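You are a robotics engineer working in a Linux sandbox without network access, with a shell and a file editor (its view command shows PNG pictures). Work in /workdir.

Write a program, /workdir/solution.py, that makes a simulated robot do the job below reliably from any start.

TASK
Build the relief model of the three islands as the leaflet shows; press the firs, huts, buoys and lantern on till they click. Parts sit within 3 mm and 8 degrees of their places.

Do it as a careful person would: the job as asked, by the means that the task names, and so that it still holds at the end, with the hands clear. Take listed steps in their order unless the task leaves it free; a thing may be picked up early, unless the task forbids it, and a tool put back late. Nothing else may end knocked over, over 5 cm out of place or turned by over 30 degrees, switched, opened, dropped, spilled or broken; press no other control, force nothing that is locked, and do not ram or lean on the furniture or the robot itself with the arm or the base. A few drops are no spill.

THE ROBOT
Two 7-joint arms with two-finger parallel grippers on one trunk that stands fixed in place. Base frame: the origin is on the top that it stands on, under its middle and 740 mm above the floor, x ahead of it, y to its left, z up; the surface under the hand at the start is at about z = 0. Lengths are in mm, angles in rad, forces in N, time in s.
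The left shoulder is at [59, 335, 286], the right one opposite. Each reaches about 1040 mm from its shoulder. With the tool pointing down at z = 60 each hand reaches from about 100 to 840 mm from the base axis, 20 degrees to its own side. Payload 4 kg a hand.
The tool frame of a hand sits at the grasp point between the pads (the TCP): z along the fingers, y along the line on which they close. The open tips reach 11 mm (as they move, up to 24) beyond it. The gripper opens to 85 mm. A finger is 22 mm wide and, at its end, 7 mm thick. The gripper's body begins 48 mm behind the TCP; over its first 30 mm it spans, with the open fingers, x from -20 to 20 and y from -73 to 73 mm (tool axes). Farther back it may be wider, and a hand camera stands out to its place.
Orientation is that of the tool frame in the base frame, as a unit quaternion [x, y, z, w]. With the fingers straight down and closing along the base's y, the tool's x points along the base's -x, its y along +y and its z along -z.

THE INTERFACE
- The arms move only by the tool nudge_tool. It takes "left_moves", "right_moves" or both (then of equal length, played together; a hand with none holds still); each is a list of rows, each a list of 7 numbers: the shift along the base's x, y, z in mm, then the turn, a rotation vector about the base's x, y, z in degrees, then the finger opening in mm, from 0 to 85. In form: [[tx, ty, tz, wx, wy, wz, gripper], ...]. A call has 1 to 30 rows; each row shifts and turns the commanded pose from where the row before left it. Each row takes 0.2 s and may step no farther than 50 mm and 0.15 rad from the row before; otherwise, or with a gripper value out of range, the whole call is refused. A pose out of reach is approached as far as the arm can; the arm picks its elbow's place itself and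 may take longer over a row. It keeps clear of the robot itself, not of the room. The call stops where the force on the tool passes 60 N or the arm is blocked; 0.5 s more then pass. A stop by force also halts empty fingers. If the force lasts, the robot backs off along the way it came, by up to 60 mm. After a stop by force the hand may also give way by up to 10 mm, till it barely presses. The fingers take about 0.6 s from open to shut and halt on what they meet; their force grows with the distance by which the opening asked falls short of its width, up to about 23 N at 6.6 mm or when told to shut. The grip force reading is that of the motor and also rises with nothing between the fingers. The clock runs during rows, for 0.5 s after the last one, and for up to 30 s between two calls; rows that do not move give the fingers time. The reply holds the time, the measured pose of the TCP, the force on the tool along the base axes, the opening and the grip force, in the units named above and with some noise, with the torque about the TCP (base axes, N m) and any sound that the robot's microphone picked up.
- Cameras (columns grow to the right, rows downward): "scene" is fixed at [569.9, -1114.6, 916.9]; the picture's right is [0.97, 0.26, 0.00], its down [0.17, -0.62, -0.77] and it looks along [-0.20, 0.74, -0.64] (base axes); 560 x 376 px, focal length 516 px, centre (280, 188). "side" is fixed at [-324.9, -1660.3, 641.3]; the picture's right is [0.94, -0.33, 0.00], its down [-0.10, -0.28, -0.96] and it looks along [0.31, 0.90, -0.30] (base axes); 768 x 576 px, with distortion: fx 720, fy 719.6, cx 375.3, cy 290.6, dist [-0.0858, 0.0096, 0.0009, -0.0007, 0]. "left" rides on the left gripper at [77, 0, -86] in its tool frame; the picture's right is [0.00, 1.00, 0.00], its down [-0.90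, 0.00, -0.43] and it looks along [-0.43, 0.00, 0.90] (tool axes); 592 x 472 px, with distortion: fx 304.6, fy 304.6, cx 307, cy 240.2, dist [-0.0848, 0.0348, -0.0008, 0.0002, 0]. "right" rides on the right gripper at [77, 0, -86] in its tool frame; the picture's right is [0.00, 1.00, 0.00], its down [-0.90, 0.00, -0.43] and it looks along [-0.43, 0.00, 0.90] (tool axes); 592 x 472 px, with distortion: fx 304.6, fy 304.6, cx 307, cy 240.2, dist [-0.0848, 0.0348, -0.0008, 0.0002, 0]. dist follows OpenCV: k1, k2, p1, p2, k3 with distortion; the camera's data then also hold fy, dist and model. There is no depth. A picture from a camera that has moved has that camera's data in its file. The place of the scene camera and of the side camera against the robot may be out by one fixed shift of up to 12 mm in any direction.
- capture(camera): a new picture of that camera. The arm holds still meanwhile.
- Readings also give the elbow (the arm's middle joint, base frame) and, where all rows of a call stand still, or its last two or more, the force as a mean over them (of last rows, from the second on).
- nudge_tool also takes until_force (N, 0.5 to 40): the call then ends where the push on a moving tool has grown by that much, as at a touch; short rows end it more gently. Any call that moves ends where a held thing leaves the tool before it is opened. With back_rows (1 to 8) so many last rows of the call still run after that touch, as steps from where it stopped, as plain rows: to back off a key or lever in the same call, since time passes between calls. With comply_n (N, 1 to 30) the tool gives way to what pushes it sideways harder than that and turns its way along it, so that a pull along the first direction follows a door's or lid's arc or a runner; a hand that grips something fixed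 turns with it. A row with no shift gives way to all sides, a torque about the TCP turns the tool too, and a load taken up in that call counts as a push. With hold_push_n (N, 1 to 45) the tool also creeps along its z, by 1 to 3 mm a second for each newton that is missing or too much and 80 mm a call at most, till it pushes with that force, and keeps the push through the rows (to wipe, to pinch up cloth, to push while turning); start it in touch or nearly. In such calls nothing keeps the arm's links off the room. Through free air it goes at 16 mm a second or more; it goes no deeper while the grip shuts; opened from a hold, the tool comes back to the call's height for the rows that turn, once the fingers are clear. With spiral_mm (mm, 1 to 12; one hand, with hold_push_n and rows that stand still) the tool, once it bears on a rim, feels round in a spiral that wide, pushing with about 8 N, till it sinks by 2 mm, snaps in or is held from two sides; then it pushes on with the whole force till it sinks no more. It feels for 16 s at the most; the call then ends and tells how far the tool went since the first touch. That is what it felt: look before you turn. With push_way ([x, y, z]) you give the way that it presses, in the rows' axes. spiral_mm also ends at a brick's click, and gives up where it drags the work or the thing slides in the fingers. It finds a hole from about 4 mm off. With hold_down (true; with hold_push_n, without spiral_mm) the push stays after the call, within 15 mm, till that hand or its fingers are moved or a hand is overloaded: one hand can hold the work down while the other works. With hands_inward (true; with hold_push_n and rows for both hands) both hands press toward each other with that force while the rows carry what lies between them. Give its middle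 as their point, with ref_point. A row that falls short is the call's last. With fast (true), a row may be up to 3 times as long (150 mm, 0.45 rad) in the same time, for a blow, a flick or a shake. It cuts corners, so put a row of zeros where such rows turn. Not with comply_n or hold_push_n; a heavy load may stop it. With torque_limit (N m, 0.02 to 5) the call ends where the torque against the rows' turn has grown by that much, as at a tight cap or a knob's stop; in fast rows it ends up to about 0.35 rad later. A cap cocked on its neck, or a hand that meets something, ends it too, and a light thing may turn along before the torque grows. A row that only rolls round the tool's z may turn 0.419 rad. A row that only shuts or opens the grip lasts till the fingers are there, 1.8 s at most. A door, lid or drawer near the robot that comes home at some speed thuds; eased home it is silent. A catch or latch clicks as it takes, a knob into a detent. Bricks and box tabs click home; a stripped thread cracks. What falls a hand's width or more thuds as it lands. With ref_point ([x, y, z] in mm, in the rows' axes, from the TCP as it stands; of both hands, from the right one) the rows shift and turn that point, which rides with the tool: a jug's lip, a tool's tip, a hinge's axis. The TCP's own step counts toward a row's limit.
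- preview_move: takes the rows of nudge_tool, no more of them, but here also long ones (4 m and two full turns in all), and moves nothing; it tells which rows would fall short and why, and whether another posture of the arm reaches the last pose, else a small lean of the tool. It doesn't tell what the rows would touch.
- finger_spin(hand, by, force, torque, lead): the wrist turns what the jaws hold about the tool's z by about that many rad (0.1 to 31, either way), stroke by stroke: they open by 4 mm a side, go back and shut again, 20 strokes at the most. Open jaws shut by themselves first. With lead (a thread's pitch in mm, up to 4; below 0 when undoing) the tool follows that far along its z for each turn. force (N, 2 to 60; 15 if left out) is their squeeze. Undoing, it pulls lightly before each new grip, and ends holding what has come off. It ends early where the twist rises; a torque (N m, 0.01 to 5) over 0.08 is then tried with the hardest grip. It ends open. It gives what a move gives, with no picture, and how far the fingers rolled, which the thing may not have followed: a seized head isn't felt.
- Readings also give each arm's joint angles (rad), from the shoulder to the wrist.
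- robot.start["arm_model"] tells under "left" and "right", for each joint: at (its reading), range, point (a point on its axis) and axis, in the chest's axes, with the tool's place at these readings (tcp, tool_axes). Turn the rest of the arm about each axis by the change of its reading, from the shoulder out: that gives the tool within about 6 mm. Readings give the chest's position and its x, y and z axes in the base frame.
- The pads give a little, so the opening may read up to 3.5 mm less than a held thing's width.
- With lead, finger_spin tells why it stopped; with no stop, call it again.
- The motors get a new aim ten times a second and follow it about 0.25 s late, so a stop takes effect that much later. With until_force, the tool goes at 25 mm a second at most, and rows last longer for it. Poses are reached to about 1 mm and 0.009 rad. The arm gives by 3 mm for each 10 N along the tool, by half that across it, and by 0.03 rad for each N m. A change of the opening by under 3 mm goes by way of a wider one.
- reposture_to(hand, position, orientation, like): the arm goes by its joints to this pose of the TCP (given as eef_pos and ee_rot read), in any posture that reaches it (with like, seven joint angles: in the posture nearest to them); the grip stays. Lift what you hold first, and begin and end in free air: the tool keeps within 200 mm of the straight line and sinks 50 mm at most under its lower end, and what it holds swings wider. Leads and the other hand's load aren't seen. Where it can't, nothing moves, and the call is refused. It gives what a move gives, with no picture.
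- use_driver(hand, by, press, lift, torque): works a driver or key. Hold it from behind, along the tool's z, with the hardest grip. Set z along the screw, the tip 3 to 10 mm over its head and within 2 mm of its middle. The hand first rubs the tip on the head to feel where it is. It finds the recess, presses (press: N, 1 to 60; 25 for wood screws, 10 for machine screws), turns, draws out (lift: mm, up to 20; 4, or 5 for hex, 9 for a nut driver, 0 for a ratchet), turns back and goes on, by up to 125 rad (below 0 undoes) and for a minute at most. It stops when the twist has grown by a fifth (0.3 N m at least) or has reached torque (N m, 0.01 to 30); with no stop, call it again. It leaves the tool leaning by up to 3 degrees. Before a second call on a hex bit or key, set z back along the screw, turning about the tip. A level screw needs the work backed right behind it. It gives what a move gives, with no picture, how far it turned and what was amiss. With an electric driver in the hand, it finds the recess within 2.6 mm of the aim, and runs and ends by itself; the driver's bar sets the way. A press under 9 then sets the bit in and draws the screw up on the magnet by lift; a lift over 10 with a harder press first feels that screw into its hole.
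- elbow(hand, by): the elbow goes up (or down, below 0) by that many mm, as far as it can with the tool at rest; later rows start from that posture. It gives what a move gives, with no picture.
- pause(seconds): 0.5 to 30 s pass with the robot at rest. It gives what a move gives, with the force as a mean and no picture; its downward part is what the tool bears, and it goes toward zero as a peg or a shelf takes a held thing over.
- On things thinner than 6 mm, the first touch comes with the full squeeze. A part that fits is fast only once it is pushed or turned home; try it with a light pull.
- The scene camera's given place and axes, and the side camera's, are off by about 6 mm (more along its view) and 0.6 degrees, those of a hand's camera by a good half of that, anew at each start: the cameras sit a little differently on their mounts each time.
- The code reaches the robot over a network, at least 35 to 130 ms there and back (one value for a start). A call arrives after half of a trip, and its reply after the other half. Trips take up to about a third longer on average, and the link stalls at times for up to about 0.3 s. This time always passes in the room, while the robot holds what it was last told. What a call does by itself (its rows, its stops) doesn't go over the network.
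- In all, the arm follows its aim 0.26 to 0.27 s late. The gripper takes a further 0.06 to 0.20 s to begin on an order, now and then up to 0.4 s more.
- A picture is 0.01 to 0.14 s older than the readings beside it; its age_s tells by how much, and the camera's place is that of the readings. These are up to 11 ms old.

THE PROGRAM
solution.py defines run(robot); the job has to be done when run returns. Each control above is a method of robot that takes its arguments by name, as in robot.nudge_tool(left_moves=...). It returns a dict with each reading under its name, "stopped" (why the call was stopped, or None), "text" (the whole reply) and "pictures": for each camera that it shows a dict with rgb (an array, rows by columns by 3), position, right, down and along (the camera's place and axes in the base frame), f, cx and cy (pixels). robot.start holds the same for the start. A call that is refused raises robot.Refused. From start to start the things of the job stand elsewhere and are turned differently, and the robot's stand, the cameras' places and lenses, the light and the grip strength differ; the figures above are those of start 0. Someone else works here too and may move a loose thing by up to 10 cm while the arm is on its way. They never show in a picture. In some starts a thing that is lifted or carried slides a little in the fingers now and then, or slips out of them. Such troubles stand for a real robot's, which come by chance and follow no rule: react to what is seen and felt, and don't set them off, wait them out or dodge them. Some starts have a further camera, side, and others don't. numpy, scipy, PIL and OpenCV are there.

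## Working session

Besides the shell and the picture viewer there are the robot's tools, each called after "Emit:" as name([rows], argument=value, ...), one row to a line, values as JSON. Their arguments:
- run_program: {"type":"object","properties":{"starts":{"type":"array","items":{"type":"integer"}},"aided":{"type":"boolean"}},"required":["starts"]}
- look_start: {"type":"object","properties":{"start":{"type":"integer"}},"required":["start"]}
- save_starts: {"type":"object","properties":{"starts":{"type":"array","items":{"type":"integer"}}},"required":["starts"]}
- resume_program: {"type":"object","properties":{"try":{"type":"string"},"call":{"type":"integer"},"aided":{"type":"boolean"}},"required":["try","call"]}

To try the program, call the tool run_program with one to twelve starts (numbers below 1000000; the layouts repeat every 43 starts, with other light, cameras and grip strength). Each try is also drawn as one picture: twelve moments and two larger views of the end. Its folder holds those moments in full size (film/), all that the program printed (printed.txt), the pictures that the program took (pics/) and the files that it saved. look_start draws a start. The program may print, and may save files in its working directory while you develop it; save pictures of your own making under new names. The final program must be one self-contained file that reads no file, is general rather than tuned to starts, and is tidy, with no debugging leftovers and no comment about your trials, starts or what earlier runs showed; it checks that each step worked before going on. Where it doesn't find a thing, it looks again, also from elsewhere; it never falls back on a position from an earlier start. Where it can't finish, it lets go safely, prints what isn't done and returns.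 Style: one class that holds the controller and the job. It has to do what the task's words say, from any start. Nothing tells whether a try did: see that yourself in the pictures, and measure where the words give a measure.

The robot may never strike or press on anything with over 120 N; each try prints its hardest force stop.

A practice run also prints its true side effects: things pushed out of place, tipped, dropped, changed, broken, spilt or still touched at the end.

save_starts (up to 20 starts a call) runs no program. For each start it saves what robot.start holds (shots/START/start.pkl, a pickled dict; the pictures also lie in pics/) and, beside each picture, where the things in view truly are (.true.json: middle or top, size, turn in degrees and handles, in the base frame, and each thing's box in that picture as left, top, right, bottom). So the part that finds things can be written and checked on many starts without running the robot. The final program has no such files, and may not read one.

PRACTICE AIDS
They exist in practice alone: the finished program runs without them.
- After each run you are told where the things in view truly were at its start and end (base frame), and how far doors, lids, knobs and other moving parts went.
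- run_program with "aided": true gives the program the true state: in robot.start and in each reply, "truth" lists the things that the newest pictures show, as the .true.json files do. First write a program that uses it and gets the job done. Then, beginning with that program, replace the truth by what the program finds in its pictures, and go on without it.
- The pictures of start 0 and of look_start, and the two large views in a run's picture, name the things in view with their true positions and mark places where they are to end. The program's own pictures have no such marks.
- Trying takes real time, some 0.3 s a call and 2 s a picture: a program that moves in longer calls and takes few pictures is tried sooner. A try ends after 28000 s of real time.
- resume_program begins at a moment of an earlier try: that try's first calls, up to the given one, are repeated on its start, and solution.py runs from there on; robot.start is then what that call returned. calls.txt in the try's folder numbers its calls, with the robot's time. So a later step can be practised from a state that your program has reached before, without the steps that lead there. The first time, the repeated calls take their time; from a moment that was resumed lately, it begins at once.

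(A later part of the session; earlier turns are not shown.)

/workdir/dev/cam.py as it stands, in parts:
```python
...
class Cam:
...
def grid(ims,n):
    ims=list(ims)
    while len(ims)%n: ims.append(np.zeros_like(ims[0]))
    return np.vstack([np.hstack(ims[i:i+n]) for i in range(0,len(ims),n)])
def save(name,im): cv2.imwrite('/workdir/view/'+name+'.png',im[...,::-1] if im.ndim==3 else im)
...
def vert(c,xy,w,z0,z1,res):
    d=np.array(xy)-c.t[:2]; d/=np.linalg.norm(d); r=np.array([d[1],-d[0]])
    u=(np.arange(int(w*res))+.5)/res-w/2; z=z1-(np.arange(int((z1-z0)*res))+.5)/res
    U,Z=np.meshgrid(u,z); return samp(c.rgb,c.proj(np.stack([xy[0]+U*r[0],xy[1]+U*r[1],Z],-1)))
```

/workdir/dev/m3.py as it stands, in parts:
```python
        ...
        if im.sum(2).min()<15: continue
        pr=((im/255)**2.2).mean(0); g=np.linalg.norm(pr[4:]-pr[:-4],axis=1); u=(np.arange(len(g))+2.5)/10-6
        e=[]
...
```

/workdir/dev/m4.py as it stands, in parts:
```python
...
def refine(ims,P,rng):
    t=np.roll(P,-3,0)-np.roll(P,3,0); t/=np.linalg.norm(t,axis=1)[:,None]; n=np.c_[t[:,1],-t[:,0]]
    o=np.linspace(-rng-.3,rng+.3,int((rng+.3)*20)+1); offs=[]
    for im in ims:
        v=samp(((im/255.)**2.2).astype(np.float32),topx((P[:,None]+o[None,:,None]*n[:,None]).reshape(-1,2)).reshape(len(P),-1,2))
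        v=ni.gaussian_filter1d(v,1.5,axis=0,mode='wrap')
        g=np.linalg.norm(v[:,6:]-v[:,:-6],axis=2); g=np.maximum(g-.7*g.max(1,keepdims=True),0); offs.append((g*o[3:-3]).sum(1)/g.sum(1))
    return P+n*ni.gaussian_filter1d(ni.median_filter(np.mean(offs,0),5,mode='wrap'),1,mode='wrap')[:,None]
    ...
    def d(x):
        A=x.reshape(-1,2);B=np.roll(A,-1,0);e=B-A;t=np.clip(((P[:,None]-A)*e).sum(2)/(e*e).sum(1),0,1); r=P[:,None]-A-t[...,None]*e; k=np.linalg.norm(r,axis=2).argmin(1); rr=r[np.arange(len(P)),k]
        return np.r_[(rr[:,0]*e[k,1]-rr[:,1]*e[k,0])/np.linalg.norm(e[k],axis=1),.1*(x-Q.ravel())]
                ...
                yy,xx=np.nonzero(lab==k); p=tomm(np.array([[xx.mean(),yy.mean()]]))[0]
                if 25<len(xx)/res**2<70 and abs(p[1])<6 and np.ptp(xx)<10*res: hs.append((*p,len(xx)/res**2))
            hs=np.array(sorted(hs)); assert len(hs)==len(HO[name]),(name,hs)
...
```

View /workdir/view/b.png

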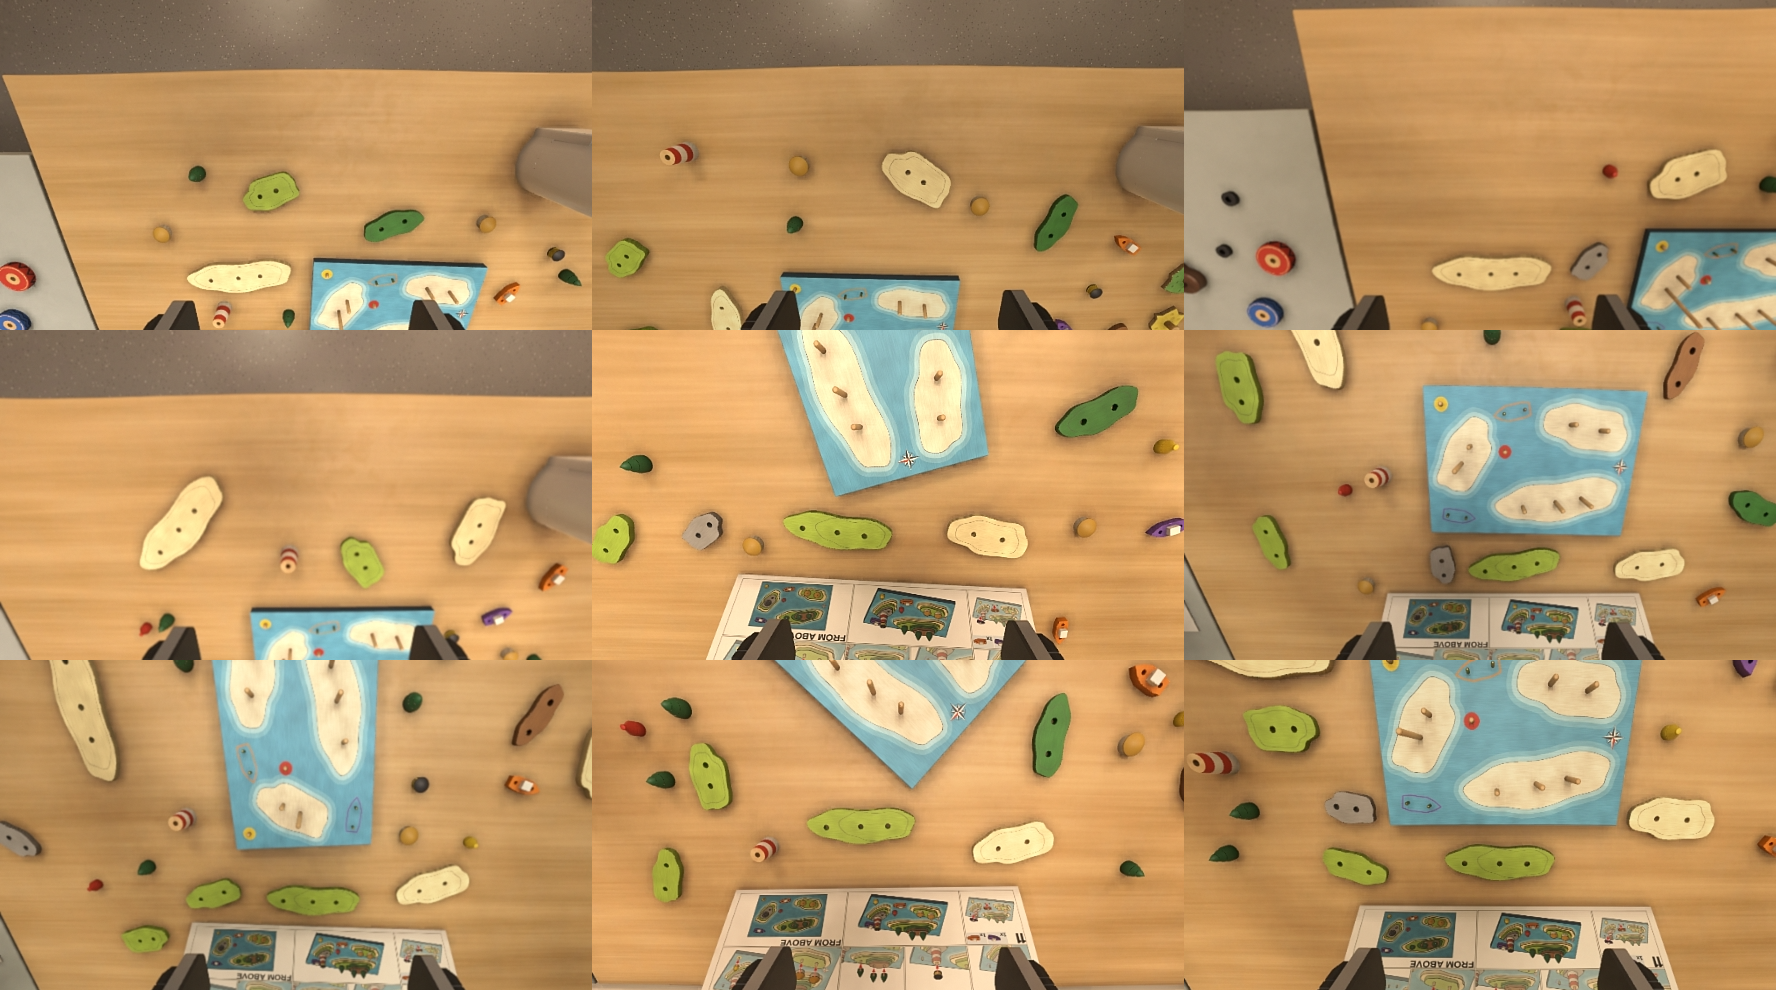

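```bash
cd /workdir/dev; sed -i 's/(im\/255.)\*\*2.2/(im\/255.)/; s/and abs(p\[1\])<6 and/and abs(p[1])<6 and np.abs(p[0]-np.array(HO[name])+(17 if name in("lonsan","lonmea") and it==0 else 0)).min()<7 and/' m4.py; python3 m4.py 2>&1 | grep '^    '; sed -i 's/(im\/255)\*\*2.2/(im\/255)/' m3.py; python3 m3.py | head -13 | tr '\n' ';'; python3 -c "
from cam import *
S=pickle.load(open('../runs/007_start0/shots.pkl','rb'))
corr=np.array([2.568,-0.6,-2.387,0.677,6.02,0.333])
ims=[]
for i,xy in ((18,(332,-450)),(20,(200.6,-554)),(22,(138,-370)),(25,(520,-374)),(32,(161,194)),(34,(86,160))):
    c=Cam(S[i]['pic'],corr); im=vert(c,xy,60 if i==34 else 34,-10,52,8).copy(); im[16::40,::4]=255; im[::4,(im.shape[1]//2)%40::40]=255; ims.append(im); d=np.array([*xy,15])-c.t; print(np.degrees(np.arctan2(-d[2],np.hypot(*d[:2]))))
save('b',np.hstack(ims))
"
```

```text
    29 [170.813  55.462] [16.972  0.117]
    31 [143.506  46.657] [17.651 -0.122]
    28 [91.802 38.997] [ 0.718 -0.038]
    22 [71.323 30.512] [-0.002 -0.035]
    22 [99.524 55.628] [1.422 0.099]
    20 [79.491 46.497] [2.416 0.106]
    20 [61.467 37.397] [3.427 0.05 ]
    26 [111.394  51.91 ] [-0.875 -0.006]
    23 [87.331 39.792] [0.052 0.038]
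[-72.5   41.12] 22 0.04 5.73;[-37.03  47.34] 19 0.04 5.74;[ 8.3  55.26] 22 0.05 5.85;[93.13 -2.23] 20 0.08 5.66;[ 81.36 -24.35] 20 0.08 5.69;[-86.98 -47.22] 22 0.06 5.67;[-47.33 -52.83] 19 0.06 5.68;[ 35.96 -17.92] 23 0.14 5.71;[117.94 -74.04] 26 0.06 5.84;[88.15 71.65] 26 0.06 3.75;[113.91  68.03] 25 0.03 3.74;[ 13.2  -68.89] 21 0.05 3.76;[ 38.6  -63.54] 21 0.08 3.7;29.294385015548276
26.656566870846056
30.540503537338303
27.93498957964464
26.313215429802533
26.51389062625676
```

View /workdir/view/b.png

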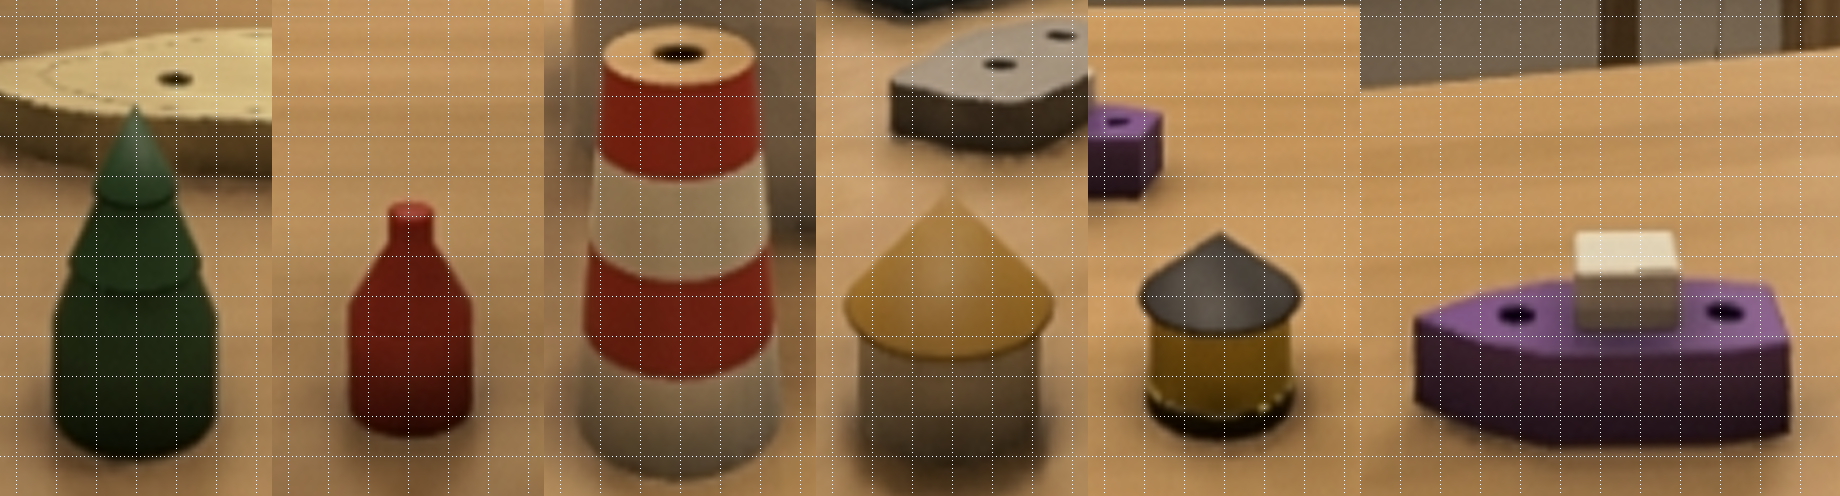

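```bash
cd /workdir/dev; cat > k2.py <<'EOF'
from cam import *
for s in range(10):
    d=pickle.load(open(f'../shots/{s}/start.pkl','rb'))
    print(s,[(d['pictures'][h]['position']-d[h+'_eef_pos']).round(1) for h in('left','right')])
S=pickle.load(open('../runs/007_start0/shots.pkl','rb'))
A=[];b=[];rr=[]
for s in S:
    c=Cam(s['pic']); Rt=Rot.from_quat(s['read']['right_ee_rot']).as_matrix()
    if s['read']['stopped']: continue
    A.append(np.hstack([c.R,np.eye(3)])); b.append(c.t-s['read']['right_eef_pos']); rr.append(Rt.T@c.R)
A=np.vstack(A);b=np.concatenate(b); x=np.linalg.lstsq(A,b,rcond=None)[0]; M=Rot.from_matrix(rr).mean()
print(x,M.apply(x[:3]),(A@x-b).reshape(-1,3).std(0)); print((M.as_matrix()*1000).round(1),((M.inv()*Rot.from_matrix(rr)).as_rotvec()*1000).std(0))
EOF
python3 k2.py
```

```text
0 [array([-76.8,   0. ,  87. ]), array([-77.1,   0.1,  86.9])]
1 [array([-77.1,   0. ,  86.7]), array([-76.4,   0.1,  87. ])]
2 [array([-77. ,   0.9,  86.7]), array([-76.6,  -0.9,  87.2])]
3 [array([-76.6,  -0.1,  86.7]), array([-77.3,   0.8,  86.7])]
4 [array([-76.7,   0.4,  86.9]), array([-76.9,  -0.3,  86.5])]
5 [array([-77.3,   0. ,  86.8]), array([-76.2,   0.3,  87.4])]
6 [array([-76.8,   0.5,  86.6]), array([-77. ,  -0.4,  87.1])]
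7 [array([-76.9,   0.2,  86.6]), array([-76.4,  -0.3,  86.8])]
8 [array([-76.5,   0.1,  86.9]), array([-77.3,   0.1,  86.7])]
9 [array([-77.2,   0. ,  86.8]), array([-76.2,   0.3,  87.2])]
[   0.106  -32.212 -110.748   -0.355    0.202    0.758] [ 76.636   0.009 -86.195] [0.177 0.196 0.169]
[[   0.7 -903.2 -429.3]
 [1000.     0.4    0.8]
 [  -0.5 -429.3  903.2]] [0.86  0.865 1.083]
```

```bash
cd /workdir; ls; ls dev runs; cat dev/cam.py; cat dev/lib1.py
```

```text
dev
pics
runs
shots
solution.py
start0
view
dev:
__pycache__
ba1.py
boardcams.pkl
boardcams2.pkl
c1.py
cam.py
k1.py
k2.py
lib0.py
lib1.py
m1.py
m2.py
m3.py
m4.py
ortho.npy
outl.pkl
pegs.npy

runs:
004_start0
005_start0
006_start0
007_start0
import pickle,numpy as np,cv2
from scipy.spatial.transform import Rotation as Rot
np.set_printoptions(precision=3,suppress=True,linewidth=150)
def orth(M):
    u,_,v=np.linalg.svd(M); return u@v
class Cam:
    def __init__(s,pic,corr=None):
        s.pic=pic; s.rgb=pic['rgb']; s.R=orth(np.array([pic['right'],pic['down'],pic['along']]).T); s.t=np.array(pic['position'],float)
        s.f=np.array([pic['f'],pic.get('fy',pic['f'])]); s.c=np.array([pic['cx'],pic['cy']],float); s.k=np.array(pic.get('dist',[0]*5),float)
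        if corr is not None:
            s.t=s.t+s.R@corr[:3]; s.R=s.R@Rot.from_rotvec(np.array(corr[3:6])*1e-3).as_matrix()
            if len(corr)>6:
                s.f=s.f*(1+corr[6]*1e-3); s.c=s.c+corr[7:9]
            if len(corr)>9: s.k=s.k+np.array([corr[9],corr[10],0,0,0])*1e-3
    def dist(s,x,y):
        k1,k2,p1,p2,k3=s.k; r=x*x+y*y; g=1+r*(k1+r*(k2+r*k3))
        return x*g+2*p1*x*y+p2*(r+2*x*x), y*g+p1*(r+2*y*y)+2*p2*x*y
    def proj(s,P):
        Q=(np.asarray(P,float)-s.t)@s.R; z=np.maximum(Q[...,2],1e-3)
        x,y=s.dist(np.clip(Q[...,0]/z,-3,3),np.clip(Q[...,1]/z,-3,3))
        return np.stack([x,y],-1)*s.f+s.c
    def ray(s,uv):
        d=(np.asarray(uv,float)-s.c)/s.f; x,y=d[...,0].copy(),d[...,1].copy()
        for _ in range(12):
            a,b=s.dist(x,y); x+=d[...,0]-a; y+=d[...,1]-b
        return np.stack([x,y,np.ones_like(x)],-1)@s.R.T
    def hit(s,uv,z):
        r=s.ray(uv); return s.t+r*((z-s.t[2])/r[...,2:])
    def rect(s,o,yaw,z,w,h,res,img=None):
        u=(np.arange(int(w*res))+.5)/res-w/2; v=h/2-(np.arange(int(h*res))+.5)/res
        U,V=np.meshgrid(u,v); c,n=np.cos(yaw),np.sin(yaw)
        P=np.stack([o[0]+c*U-n*V,o[1]+n*U+c*V,np.full_like(U,z)],-1)
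        m=s.proj(P).astype(np.float32)
        return cv2.remap(s.rgb if img is None else img,m[...,0],m[...,1],cv2.INTER_CUBIC)
def grid(ims,n):
    ims=list(ims)
    while len(ims)%n: ims.append(np.zeros_like(ims[0]))
    return np.vstack([np.hstack(ims[i:i+n]) for i in range(0,len(ims),n)])
def save(name,im): cv2.imwrite('/workdir/view/'+name+'.png',im[...,::-1] if im.ndim==3 else im)
def samp(img,uv,inter=cv2.INTER_CUBIC):
    uv=np.asarray(uv,np.float32); sh=uv.shape[:-1]; m=uv.reshape(sh[0],-1,2)
    return cv2.remap(img,m[...,0],m[...,1],inter).reshape(*sh,-1)
def vert(c,xy,w,z0,z1,res):
    d=np.array(xy)-c.t[:2]; d/=np.linalg.norm(d); r=np.array([d[1],-d[0]])
    u=(np.arange(int(w*res))+.5)/res-w/2; z=z1-(np.arange(int((z1-z0)*res))+.5)/res
    U,Z=np.meshgrid(u,z); return samp(c.rgb,c.proj(np.stack([xy[0]+U*r[0],xy[1]+U*r[1],Z],-1)))
import numpy as np, time, os, pickle
from scipy.spatial.transform import Rotation as Rot
np.set_printoptions(precision=2,suppress=True,linewidth=170)
DOWN=np.array([[-1,0,0],[0,1,0],[0,0,-1.]])
def ori(yaw=0,pitch=0):
    return Rot.from_euler('z',yaw,degrees=True).as_matrix()@Rot.from_euler('y',-pitch,degrees=True).as_matrix()@DOWN
def rv(R): return Rot.from_matrix(R).as_rotvec()
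def fk(m,q):
    R=np.eye(3);t=np.array([0,0,285.8]); pts=[];axs=[]
    for i in range(7):
        p=np.array(m['point'][i]);a=np.array(m['axis'][i]);a=a/np.linalg.norm(a)
        pts.append(R@p+t);axs.append(R@a)
        Ri=Rot.from_rotvec(a*(q[i]-m['at'][i])).as_matrix()
        t=t+R@(p-Ri@p);R=R@Ri
    return R@np.array(m['tcp'])+t,R@np.array(m['tool_axes']).T,np.array(pts),np.array(axs)
def ik(m,h,p,R):
    best=None; lo,hi=np.array(m['range']).T
    sg=1 if h=='left' else -1
    d=np.array(p[:2])-[60,330*sg]; az=np.arctan2(d[1],d[0])
    for q7 in (-2,0,2):
        q=np.array([-sg*az,.5,0,1.6,0,1.1,q7])
        for it in range(60):
            P,RR,pts,ax=fk(m,q); e=np.r_[(p-P)/300,rv(R@RR.T)]
            J=np.vstack([np.cross(ax,P-pts).T/300,ax.T])
            Ji=J.T@np.linalg.inv(J@J.T+1e-4*np.eye(6))
            dq=Ji@e+(np.eye(7)-Ji@J)@np.array([0,0,-.3*q[2],0,-.3*q[4],0,0])*(it<45)
            q=np.clip(q+dq*min(1,.5/np.abs(dq).max()),lo+.1,hi-.1)
        if np.abs(e).max()<1e-3:
            c=q[2]**2+q[4]**2+.05*q[6]**2
            if best is None or c<best[0]: best=(c,q)
    return None if best is None else best[1]
class A:
    def __init__(s,robot):
        s.r=robot; s.last=robot.start; s.m=robot.start['arm_model']; s.p={};s.R={}; s.shots=[]
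        for h in('left','right'): s.p[h],s.R[h]=s.pose(h)
        s.g={h:85 for h in('left','right')}
    def pose(s,h): return np.array(s.last[h+'_eef_pos'],float),Rot.from_quat(s.last[h+'_ee_rot']).as_matrix()
    def rep(s,h,tag=''):
        P,R=s.pose(h); L=s.last
        print(tag,h[0],'%.1f'%L['clock'],'at',P,'err',P-s.p[h],rv(R@s.R[h].T)*1000,'F',L.get(h+'_mean force',L[h+'_ft_force']),'M',L[h+'_moment'],'w',L[h+'_width'],L[h+'_grip_force'],L['stopped'] or '',*[l for l in L['text'].split('\n') if not l.startswith(('left_','right_','chest','clock','left joints','right joints'))])
    def go(s,h,p=None,R=None,g=None,step=45,hold=0,quiet=False,**kw):
        p=s.p[h] if p is None else np.array(p,float); R=s.R[h] if R is None else R
        g=s.g[h] if g is None else g
        d=p-s.p[h]; w=rv(R@s.R[h].T)
        n=int(max(1,np.ceil(np.linalg.norm(d)/step),np.ceil(np.linalg.norm(w)/0.14)))
        rows=[list(d/n)+list(np.degrees(w/n))+[g]]*n+[[0]*6+[g]]*hold
        while rows:
            s.last=s.r.nudge_tool(**{h+'_moves':[[float(v) for v in r] for r in rows[:30]]},**kw); rows=rows[30:]
        s.p[h]=p;s.R[h]=R;s.g[h]=g
        if not quiet: s.rep(h)
        return s.last
    def jump(s,h,p,R):
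        p=np.array(p,float); q=ik(s.m[h],h,p,R)
        if q is None: print('no ik',p); return False
        t=time.time(); c=s.last['clock']
        try: s.last=s.r.reposture_to(hand=h,position=p.tolist(),orientation=Rot.from_matrix(R).as_quat().tolist(),like=q.tolist())
        except s.r.Refused as e: print('REFUSED',p,e); return False
        s.p[h]=p;s.R[h]=R
        s.rep(h,'jump %.1fs real %.1f dq %.2f'%(s.last['clock']-c,time.time()-t,np.abs(q-s.last[h+'_joint angles']).max())); return True
    def snap(s,h,tag=''):
        r=s.r.capture(camera=h); pic=r['pictures'][h]; s.shots.append(dict(pic=pic,hand=h,tag=tag,read={k:v for k,v in s.last.items() if k not in('pictures','truth')},truth=r.get('truth'))); return pic
    def dump(s): pickle.dump(s.shots,open('shots.pkl','wb'))
```

View /workdir/start0/pics/000_scene.png

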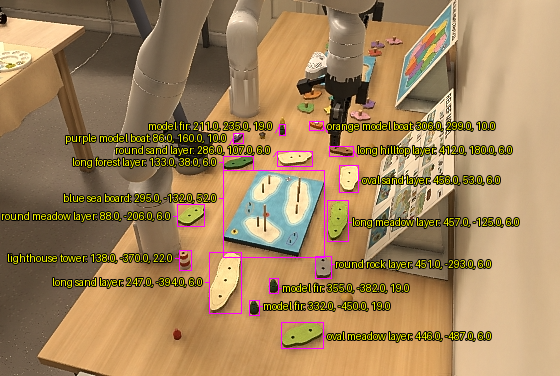

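```bash
cd /workdir; ls view | head -80; cat > /tmp/a.py <<'E'
import sys; sys.path.insert(0,'/workdir/dev')
from cam import *
S=pickle.load(open('/workdir/runs/006_start0/shots.pkl','rb'))
for i,s in enumerate(S): print(i,s['hand'],s['tag'],s['read'][s['hand']+'_eef_pos'],s['read'][s['hand']+'_width'])
save('s6',grid([s['pic']['rgb'] for s in S[:9]],3))
S=pickle.load(open('/workdir/runs/007_start0/shots.pkl','rb'))
for i,s in enumerate(S): print(i,s['hand'],s['tag'],s['read'][s['hand']+'_eef_pos'],s['read'][s['hand']+'_width'])
print(S[0]['pic'].keys())
E
python3 /tmp/a.py
```

```text
a.png
b.png
0 right  [399.9, 50.1, 330.4] 85.2
1 right  [399.8, -250.0, 329.7] 85.2
2 right  [400.0, -549.8, 330.2] 85.2
3 right  [380.0, -550.3, 330.2] 85.2
4 right  [380.3, -150.1, 329.5] 85.2
5 right grip [328.6, -129.4, 200.7] 59.8
6 right grip [328.6, -129.4, 200.7] 40.1
7 right grip [328.6, -129.4, 200.7] 20.0
8 right grip [328.6, -129.4, 200.7] 0.0
0 right ovasan [417.2, 53.2, 114.7] 85.2
1 right ovasan [466.1, 52.8, 107.9] 85.2
2 right lonhil [373.2, 180.2, 114.7] 85.2
3 right lonhil [421.1, 180.1, 107.3] 85.2
4 right rousan [247.6, 107.0, 114.3] 85.2
5 right rousan [295.7, 106.8, 107.4] 85.2
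6 right lonfor [94.1, 37.7, 114.4] 85.2
7 right lonfor [142.5, 38.5, 108.2] 85.2
8 right lonmea [420.0, -125.4, 134.8] 85.2
9 right lonmea [492.0, -124.9, 144.7] 85.2
10 right rouroc [412.3, -293.1, 114.7] 85.2
11 right rouroc [461.1, -292.9, 107.5] 85.2
12 right ovamea [407.0, -487.4, 115.2] 85.2
13 right ovamea [456.2, -487.0, 107.8] 85.2
14 right lonsan [282.7, -393.9, 144.5] 85.2
15 right roumea [117.0, -185.8, 144.1] 85.2
16 right fir [313.1, -427.9, 111.6] 85.2
17 right fir [349.2, -469.8, 86.5] 85.2
18 right fir [358.5, -450.3, 86.5] 85.2
19 right rbuoy [216.9, -574.4, 78.1] 85.2
20 right rbuoy [226.3, -553.8, 77.4] 85.2
21 right tower [154.8, -389.8, 89.8] 85.2
22 right tower [163.2, -374.2, 89.6] 85.2
23 right hut [515.1, -346.1, 107.3] 85.2
24 right hut [524.6, -399.4, 81.5] 85.2
25 right hut [539.4, -390.2, 81.9] 85.2
26 right oboat [541.2, -387.2, 81.0] 85.2
27 right oboat [533.6, -381.8, 77.4] 85.2
28 right ybuoy [542.3, -350.7, 72.4] 85.2
29 right ybuoy [545.0, -344.3, 70.1] 85.2
30 right lantern [532.1, -338.7, 69.2] 85.2
31 right lantern [163.4, 168.5, 75.6] 85.2
32 right lantern [185.0, 193.6, 75.4] 85.2
33 right pboat [80.7, 188.8, 102.9] 85.2
34 right pboat [110.8, 152.8, 77.5] 85.2
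35 right board [349.8, -128.1, 165.7] 85.2
36 right board [397.7, -70.2, 165.1] 85.2
37 right board [350.0, -13.1, 165.4] 85.2
38 right board [310.2, -69.9, 170.3] 85.2
39 right board [259.6, -117.4, 165.0] 85.2
40 right board [308.1, -60.0, 165.7] 85.2
41 right board [259.6, -2.1, 165.1] 85.2
42 right board [220.5, -60.0, 170.0] 85.2
43 right board [279.8, -277.0, 165.5] 85.2
44 right board [327.7, -219.6, 165.6] 85.2
45 right board [279.9, -162.6, 165.3] 85.2
46 right board [359.7, -277.9, 165.1] 85.2
47 right board [408.5, -219.3, 165.4] 85.2
48 right board [360.7, -163.0, 165.7] 85.2
49 right board [320.5, -219.8, 169.7] 85.2
dict_keys(['position', 'right', 'down', 'along', 'f', 'cx', 'cy', 'fy', 'dist', 'model', 'age_s', 'rgb'])
```

View /workdir/view/s6.png

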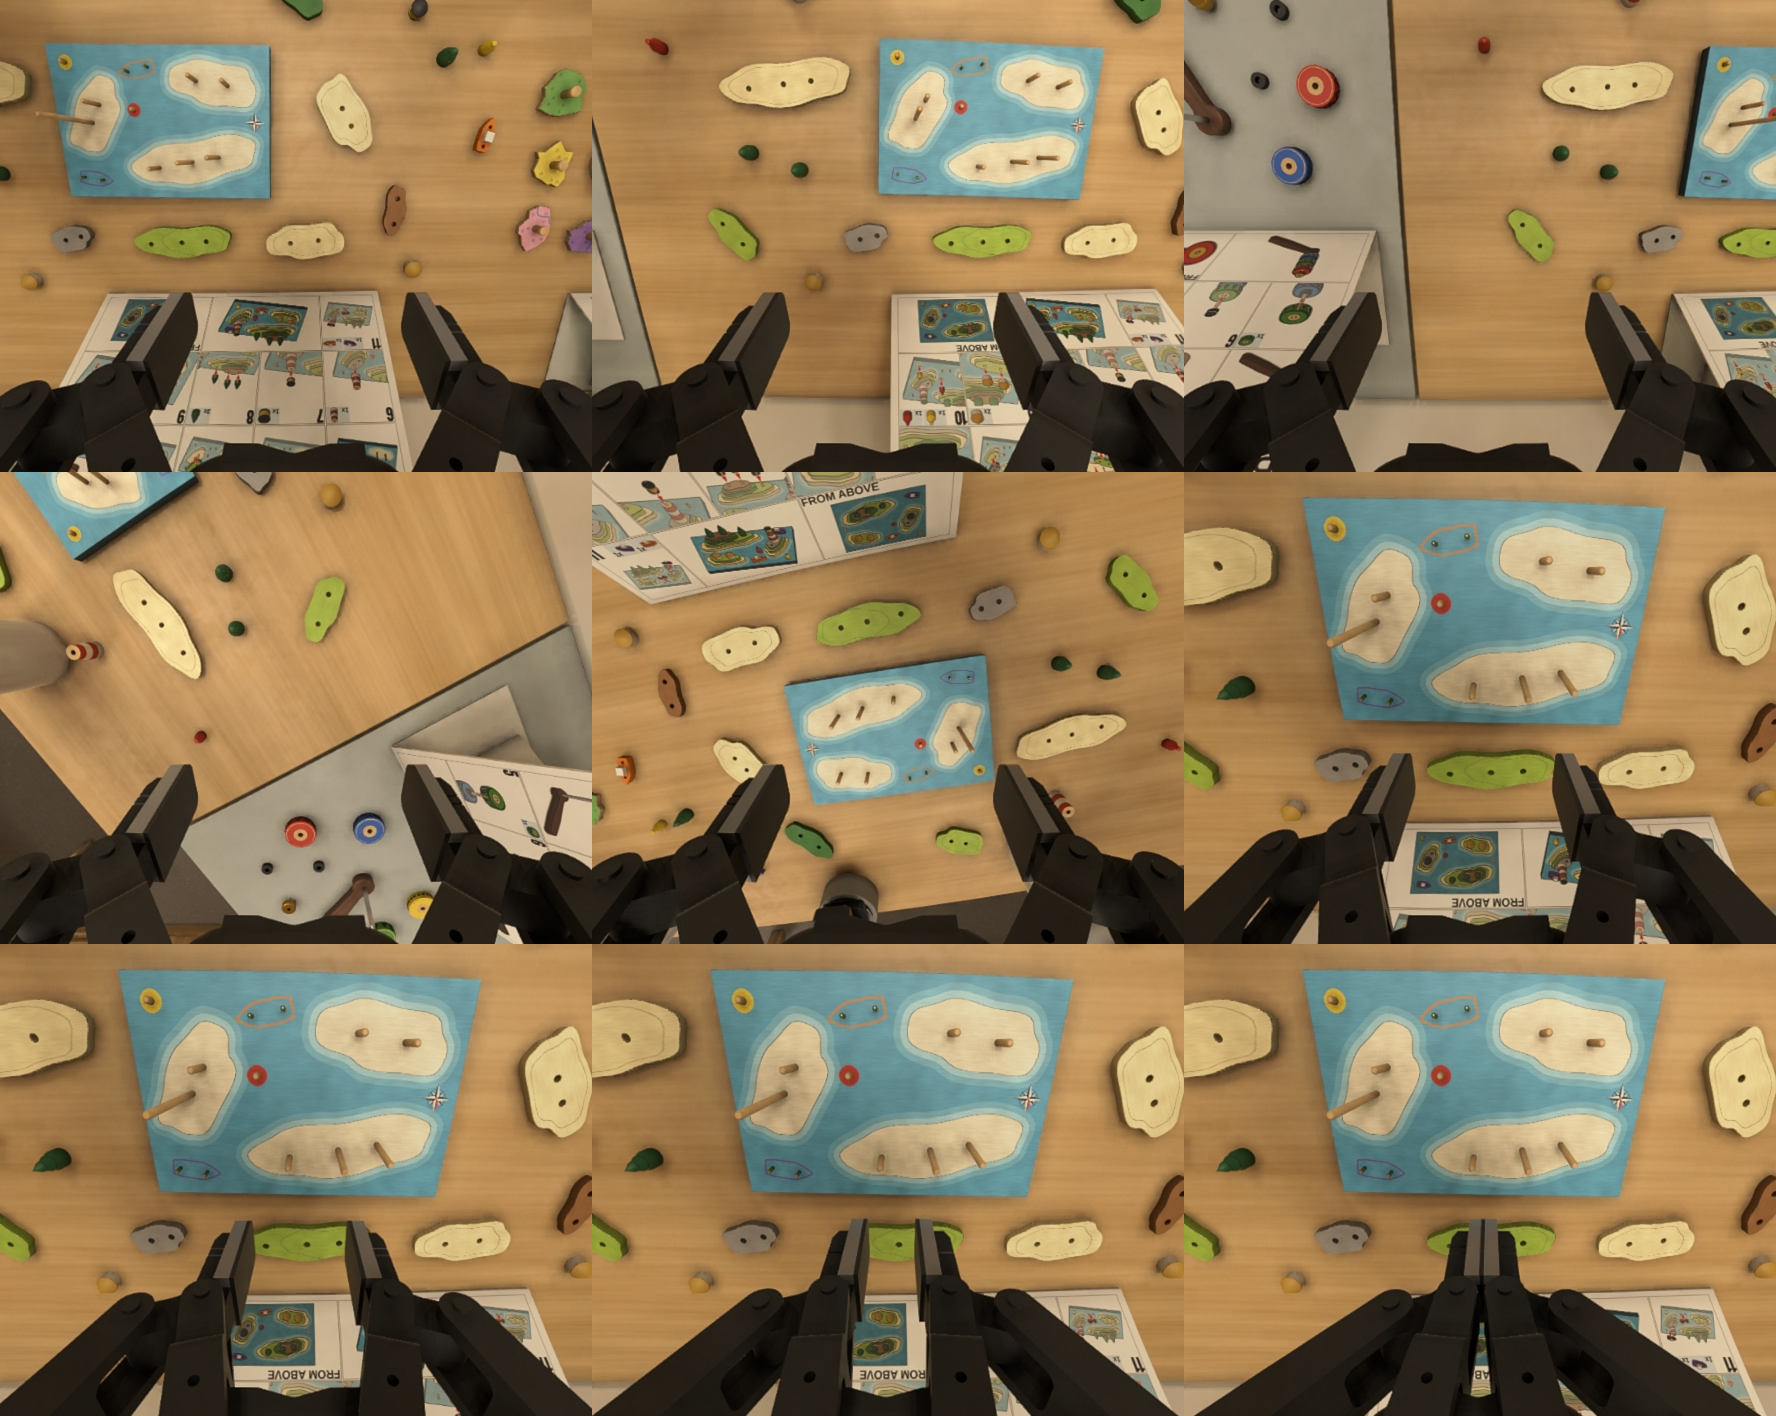

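```bash
cd /workdir; ls shots/0 shots/0/pics; python3 -c "
import json,glob
for f in glob.glob('shots/0/**/*scene*.true.json',recursive=True):
    d=json.load(open(f))
    for t in (d if isinstance(d,list) else d['things']): print(t)
"; cat dev/ba1.py; cat solution.py
```

```text
shots/0:
pics
start.pkl

shots/0/pics:
000_left.json
000_left.png
000_left.true.json
000_right.json
000_right.png
000_right.true.json
000_scene.json
000_scene.png
000_scene.true.json
000_side.json
000_side.png
000_side.true.json
{'name': 'blue sea board', 'centre': [295.0, -132.0, 52.0], 'size': [280.0, 190.0, 104.0], 'yaw': -91.0, 'tilt': 0, 'foot_top_z': [0.0, 104.0], 'box': [223, 170, 324, 257]}
{'name': 'long sand layer', 'centre': [247.0, -394.0, 6.0], 'size': [172.0, 56.0, 11.0], 'yaw': -85.0, 'tilt': 0, 'foot_top_z': [0.0, 11.0], 'box': [209, 252, 241, 313]}
{'name': 'long meadow layer', 'centre': [457.0, -125.0, 6.0], 'size': [144.0, 47.0, 11.0], 'yaw': -87.0, 'tilt': 0, 'foot_top_z': [0.0, 11.0], 'box': [327, 200, 348, 241]}
{'name': 'long forest layer', 'centre': [133.0, 38.0, 6.0], 'size': [91.0, 39.0, 11.0], 'yaw': -138.0, 'tilt': 0, 'foot_top_z': [0.0, 11.0], 'box': [223, 156, 253, 170]}
{'name': 'long hilltop layer', 'centre': [412.0, 180.0, 6.0], 'size': [71.0, 30.0, 11.0], 'yaw': -4.0, 'tilt': 0, 'foot_top_z': [0.0, 11.0], 'box': [329, 146, 353, 156]}
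{'name': 'round sand layer', 'centre': [286.0, 107.0, 6.0], 'size': [100.0, 56.0, 11.0], 'yaw': -150.0, 'tilt': 0, 'foot_top_z': [0.0, 11.0], 'box': [277, 151, 312, 166]}
{'name': 'round meadow layer', 'centre': [88.0, -206.0, 6.0], 'size': [80.0, 47.0, 11.0], 'yaw': -112.0, 'tilt': 0, 'foot_top_z': [0.0, 11.0], 'box': [177, 204, 204, 226]}
{'name': 'round rock layer', 'centre': [451.0, -293.0, 6.0], 'size': [62.0, 38.0, 11.0], 'yaw': -77.0, 'tilt': 0, 'foot_top_z': [0.0, 11.0], 'box': [315, 256, 331, 278]}
{'name': 'oval sand layer', 'centre': [456.0, 53.0, 6.0], 'size': [112.0, 52.0, 11.0], 'yaw': -84.0, 'tilt': 0, 'foot_top_z': [0.0, 11.0], 'box': [339, 165, 358, 192]}
{'name': 'oval meadow layer', 'centre': [446.0, -487.0, 6.0], 'size': [87.0, 39.0, 11.0], 'yaw': -140.0, 'tilt': 0, 'foot_top_z': [0.0, 11.0], 'box': [281, 322, 323, 348]}
{'name': 'lighthouse tower', 'centre': [138.0, -370.0, 22.0], 'size': [26.0, 26.0, 44.0], 'yaw': -104.0, 'tilt': 0, 'foot_top_z': [0.0, 44.0], 'box': [179, 250, 191, 270]}
{'name': 'orange model boat', 'centre': [306.0, 299.0, 10.0], 'size': [46.0, 18.0, 20.0], 'yaw': 165.0, 'tilt': 0, 'foot_top_z': [0.0, 20.0], 'box': [309, 121, 323, 130]}
{'name': 'purple model boat', 'centre': [86.0, 160.0, 10.0], 'size': [46.0, 18.0, 20.0], 'yaw': -105.0, 'tilt': 0, 'foot_top_z': [0.0, 20.0], 'box': [233, 133, 243, 143]}
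{'name': 'model fir', 'centre': [332.0, -450.0, 19.0], 'size': [21.0, 21.0, 38.0], 'yaw': -133.0, 'tilt': 0, 'foot_top_z': [0.0, 38.0], 'box': [249, 300, 259, 315]}
{'name': 'model fir', 'centre': [211.0, 235.0, 19.0], 'size': [21.0, 21.0, 38.0], 'yaw': -165.0, 'tilt': 0, 'foot_top_z': [0.0, 38.0], 'box': [279, 124, 285, 135]}
{'name': 'model fir', 'centre': [355.0, -382.0, 19.0], 'size': [21.0, 21.0, 38.0], 'yaw': 135.0, 'tilt': 0, 'foot_top_z': [0.0, 38.0], 'box': [269, 278, 278, 293]}
from cam import *
from scipy.optimize import least_squares
S=pickle.load(open('../runs/005_start0/shots.pkl','rb'))
res=2.;W,H=310,220
def feat(im):
    f=im.astype(np.float32); s=f.sum(2)+20
    return (f[...,2]-f[...,0])/s
def b2w(uv,o=(295,-132),yaw=np.radians(-91),z=12):
    x=(uv[...,0]+.5)/res-W/2;y=H/2-(uv[...,1]+.5)/res;c,n=np.cos(yaw),np.sin(yaw)
    return np.stack([o[0]+c*x-n*y,o[1]+n*x+c*y,z+0*x],-1)
cams=[Cam(p) for p,_,_ in S]
ims=[c.rect((295,-132),np.radians(-91),12,W,H,res) for c in cams]
F=[feat(i) for i in ims]
M=[cv2.erode((i.astype(int).sum(2)>200).astype(np.uint8),np.ones((9,9))) for i in ims]
ref=F[0]
for it in range(2):
    Hs=[];al=[]
    for f,m in zip(F,M):
        A=np.eye(3,dtype=np.float32)
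        _,A=cv2.findTransformECC(cv2.GaussianBlur(ref,(0,0),6),cv2.GaussianBlur(f,(0,0),6),A,cv2.MOTION_HOMOGRAPHY,(3,60,1e-6),m,1)
        cc,A=cv2.findTransformECC(ref,f,A,cv2.MOTION_HOMOGRAPHY,(3,100,1e-7),m,3)
        Hs.append(A); g=cv2.warpPerspective(f,A,f.shape[::-1],flags=cv2.INTER_LINEAR|cv2.WARP_INVERSE_MAP)
        al.append(g)
    ref=np.median(al,0).astype(np.float32)
G=np.array([[x,y] for x in (80,310,540) for y in (70,220,370)],float)
obs=[c.proj(b2w(cv2.perspectiveTransform(G[None],A.astype(float))[0])) for c,A in zip(cams,Hs)]
P0=b2w(G)
def run(n,name):
    def fun(x):
        P=np.c_[x[n+1:].reshape(-1,2),np.full(9,x[n])]
        return np.concatenate([(Cam(p,x[:n]).proj(P)-o).ravel() for (p,_,_),o in zip(S,obs)])
    r=least_squares(fun,np.r_[np.zeros(n),12,P0[:,:2].ravel()],loss='soft_l1',f_scale=.3)
    print(name,r.x[:n+1],'rms',np.sqrt((r.fun**2).mean()),np.sqrt((r.fun.reshape(15,-1)**2).mean(1)).round(2)); return r
run(6,'6');run(9,'9');r=run(11,'11')
print(r.fun.reshape(15,9,2).mean(1).T)
import sys
sys.path.insert(0,'/workdir/dev')
from lib1 import *
def run(robot):
    a=A(robot)
    a.go('left',[350,620,350],quiet=True)
    h='right'
    def view(tag,c,yaw,look,dist):
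        # look: angle of the line of sight from the vertical
        pitch=look-25.6+8
        R=ori(yaw,pitch); al=R@np.array([-0.43,0,0.9]); dn=R@np.array([-0.9,0,-0.43])
        v=al-np.tan(np.radians(8))*dn; v/=np.linalg.norm(v)
        p=np.array(c)-dist*v-R@np.array([77,0,-86.])
        if a.jump(h,p,R): a.snap(h,tag)
    things=[('ovasan',456,53),('lonhil',412,180),('rousan',286,107),('lonfor',133,38),('lonmea',457,-125),('rouroc',451,-293),('ovamea',446,-487),('lonsan',247,-394),('roumea',88,-206)]
    for n,x,y in things:
        view(n,[x,y,11],180,5,205 if n not in('lonmea','lonsan','roumea') else 225)
        view(n,[x,y,11],180 if n!='roumea' else 215,35,190 if n not in('lonmea','lonsan','roumea') else 235)
    for n,x,y,z,yaws in [('fir',332,-450,19,(130,180)),('rbuoy',200,-554,10,(130,180)),('tower',138,-370,22,(130,170)),('hut',520,-374,14,(100,140)),('oboat',306,299,10,(140,255)),('ybuoy',200,286,10,(140,200)),('lantern',159,194,8,(100,180)),('pboat',86,160,10,(100,165))]:
        view(n,[x,y,z],yaws[0],12,190)
        for yaw in yaws: view(n,[x,y,z],yaw,62,160)
    for x,y in ((340,-70),(250,-60),(270,-220),(350,-220)):
        for yaw,look,d in ((100,45,235),(180,45,235),(260,45,235),(180,8,230)):
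            view('board',[x,y,40],yaw,look,d)
    a.dump()
```

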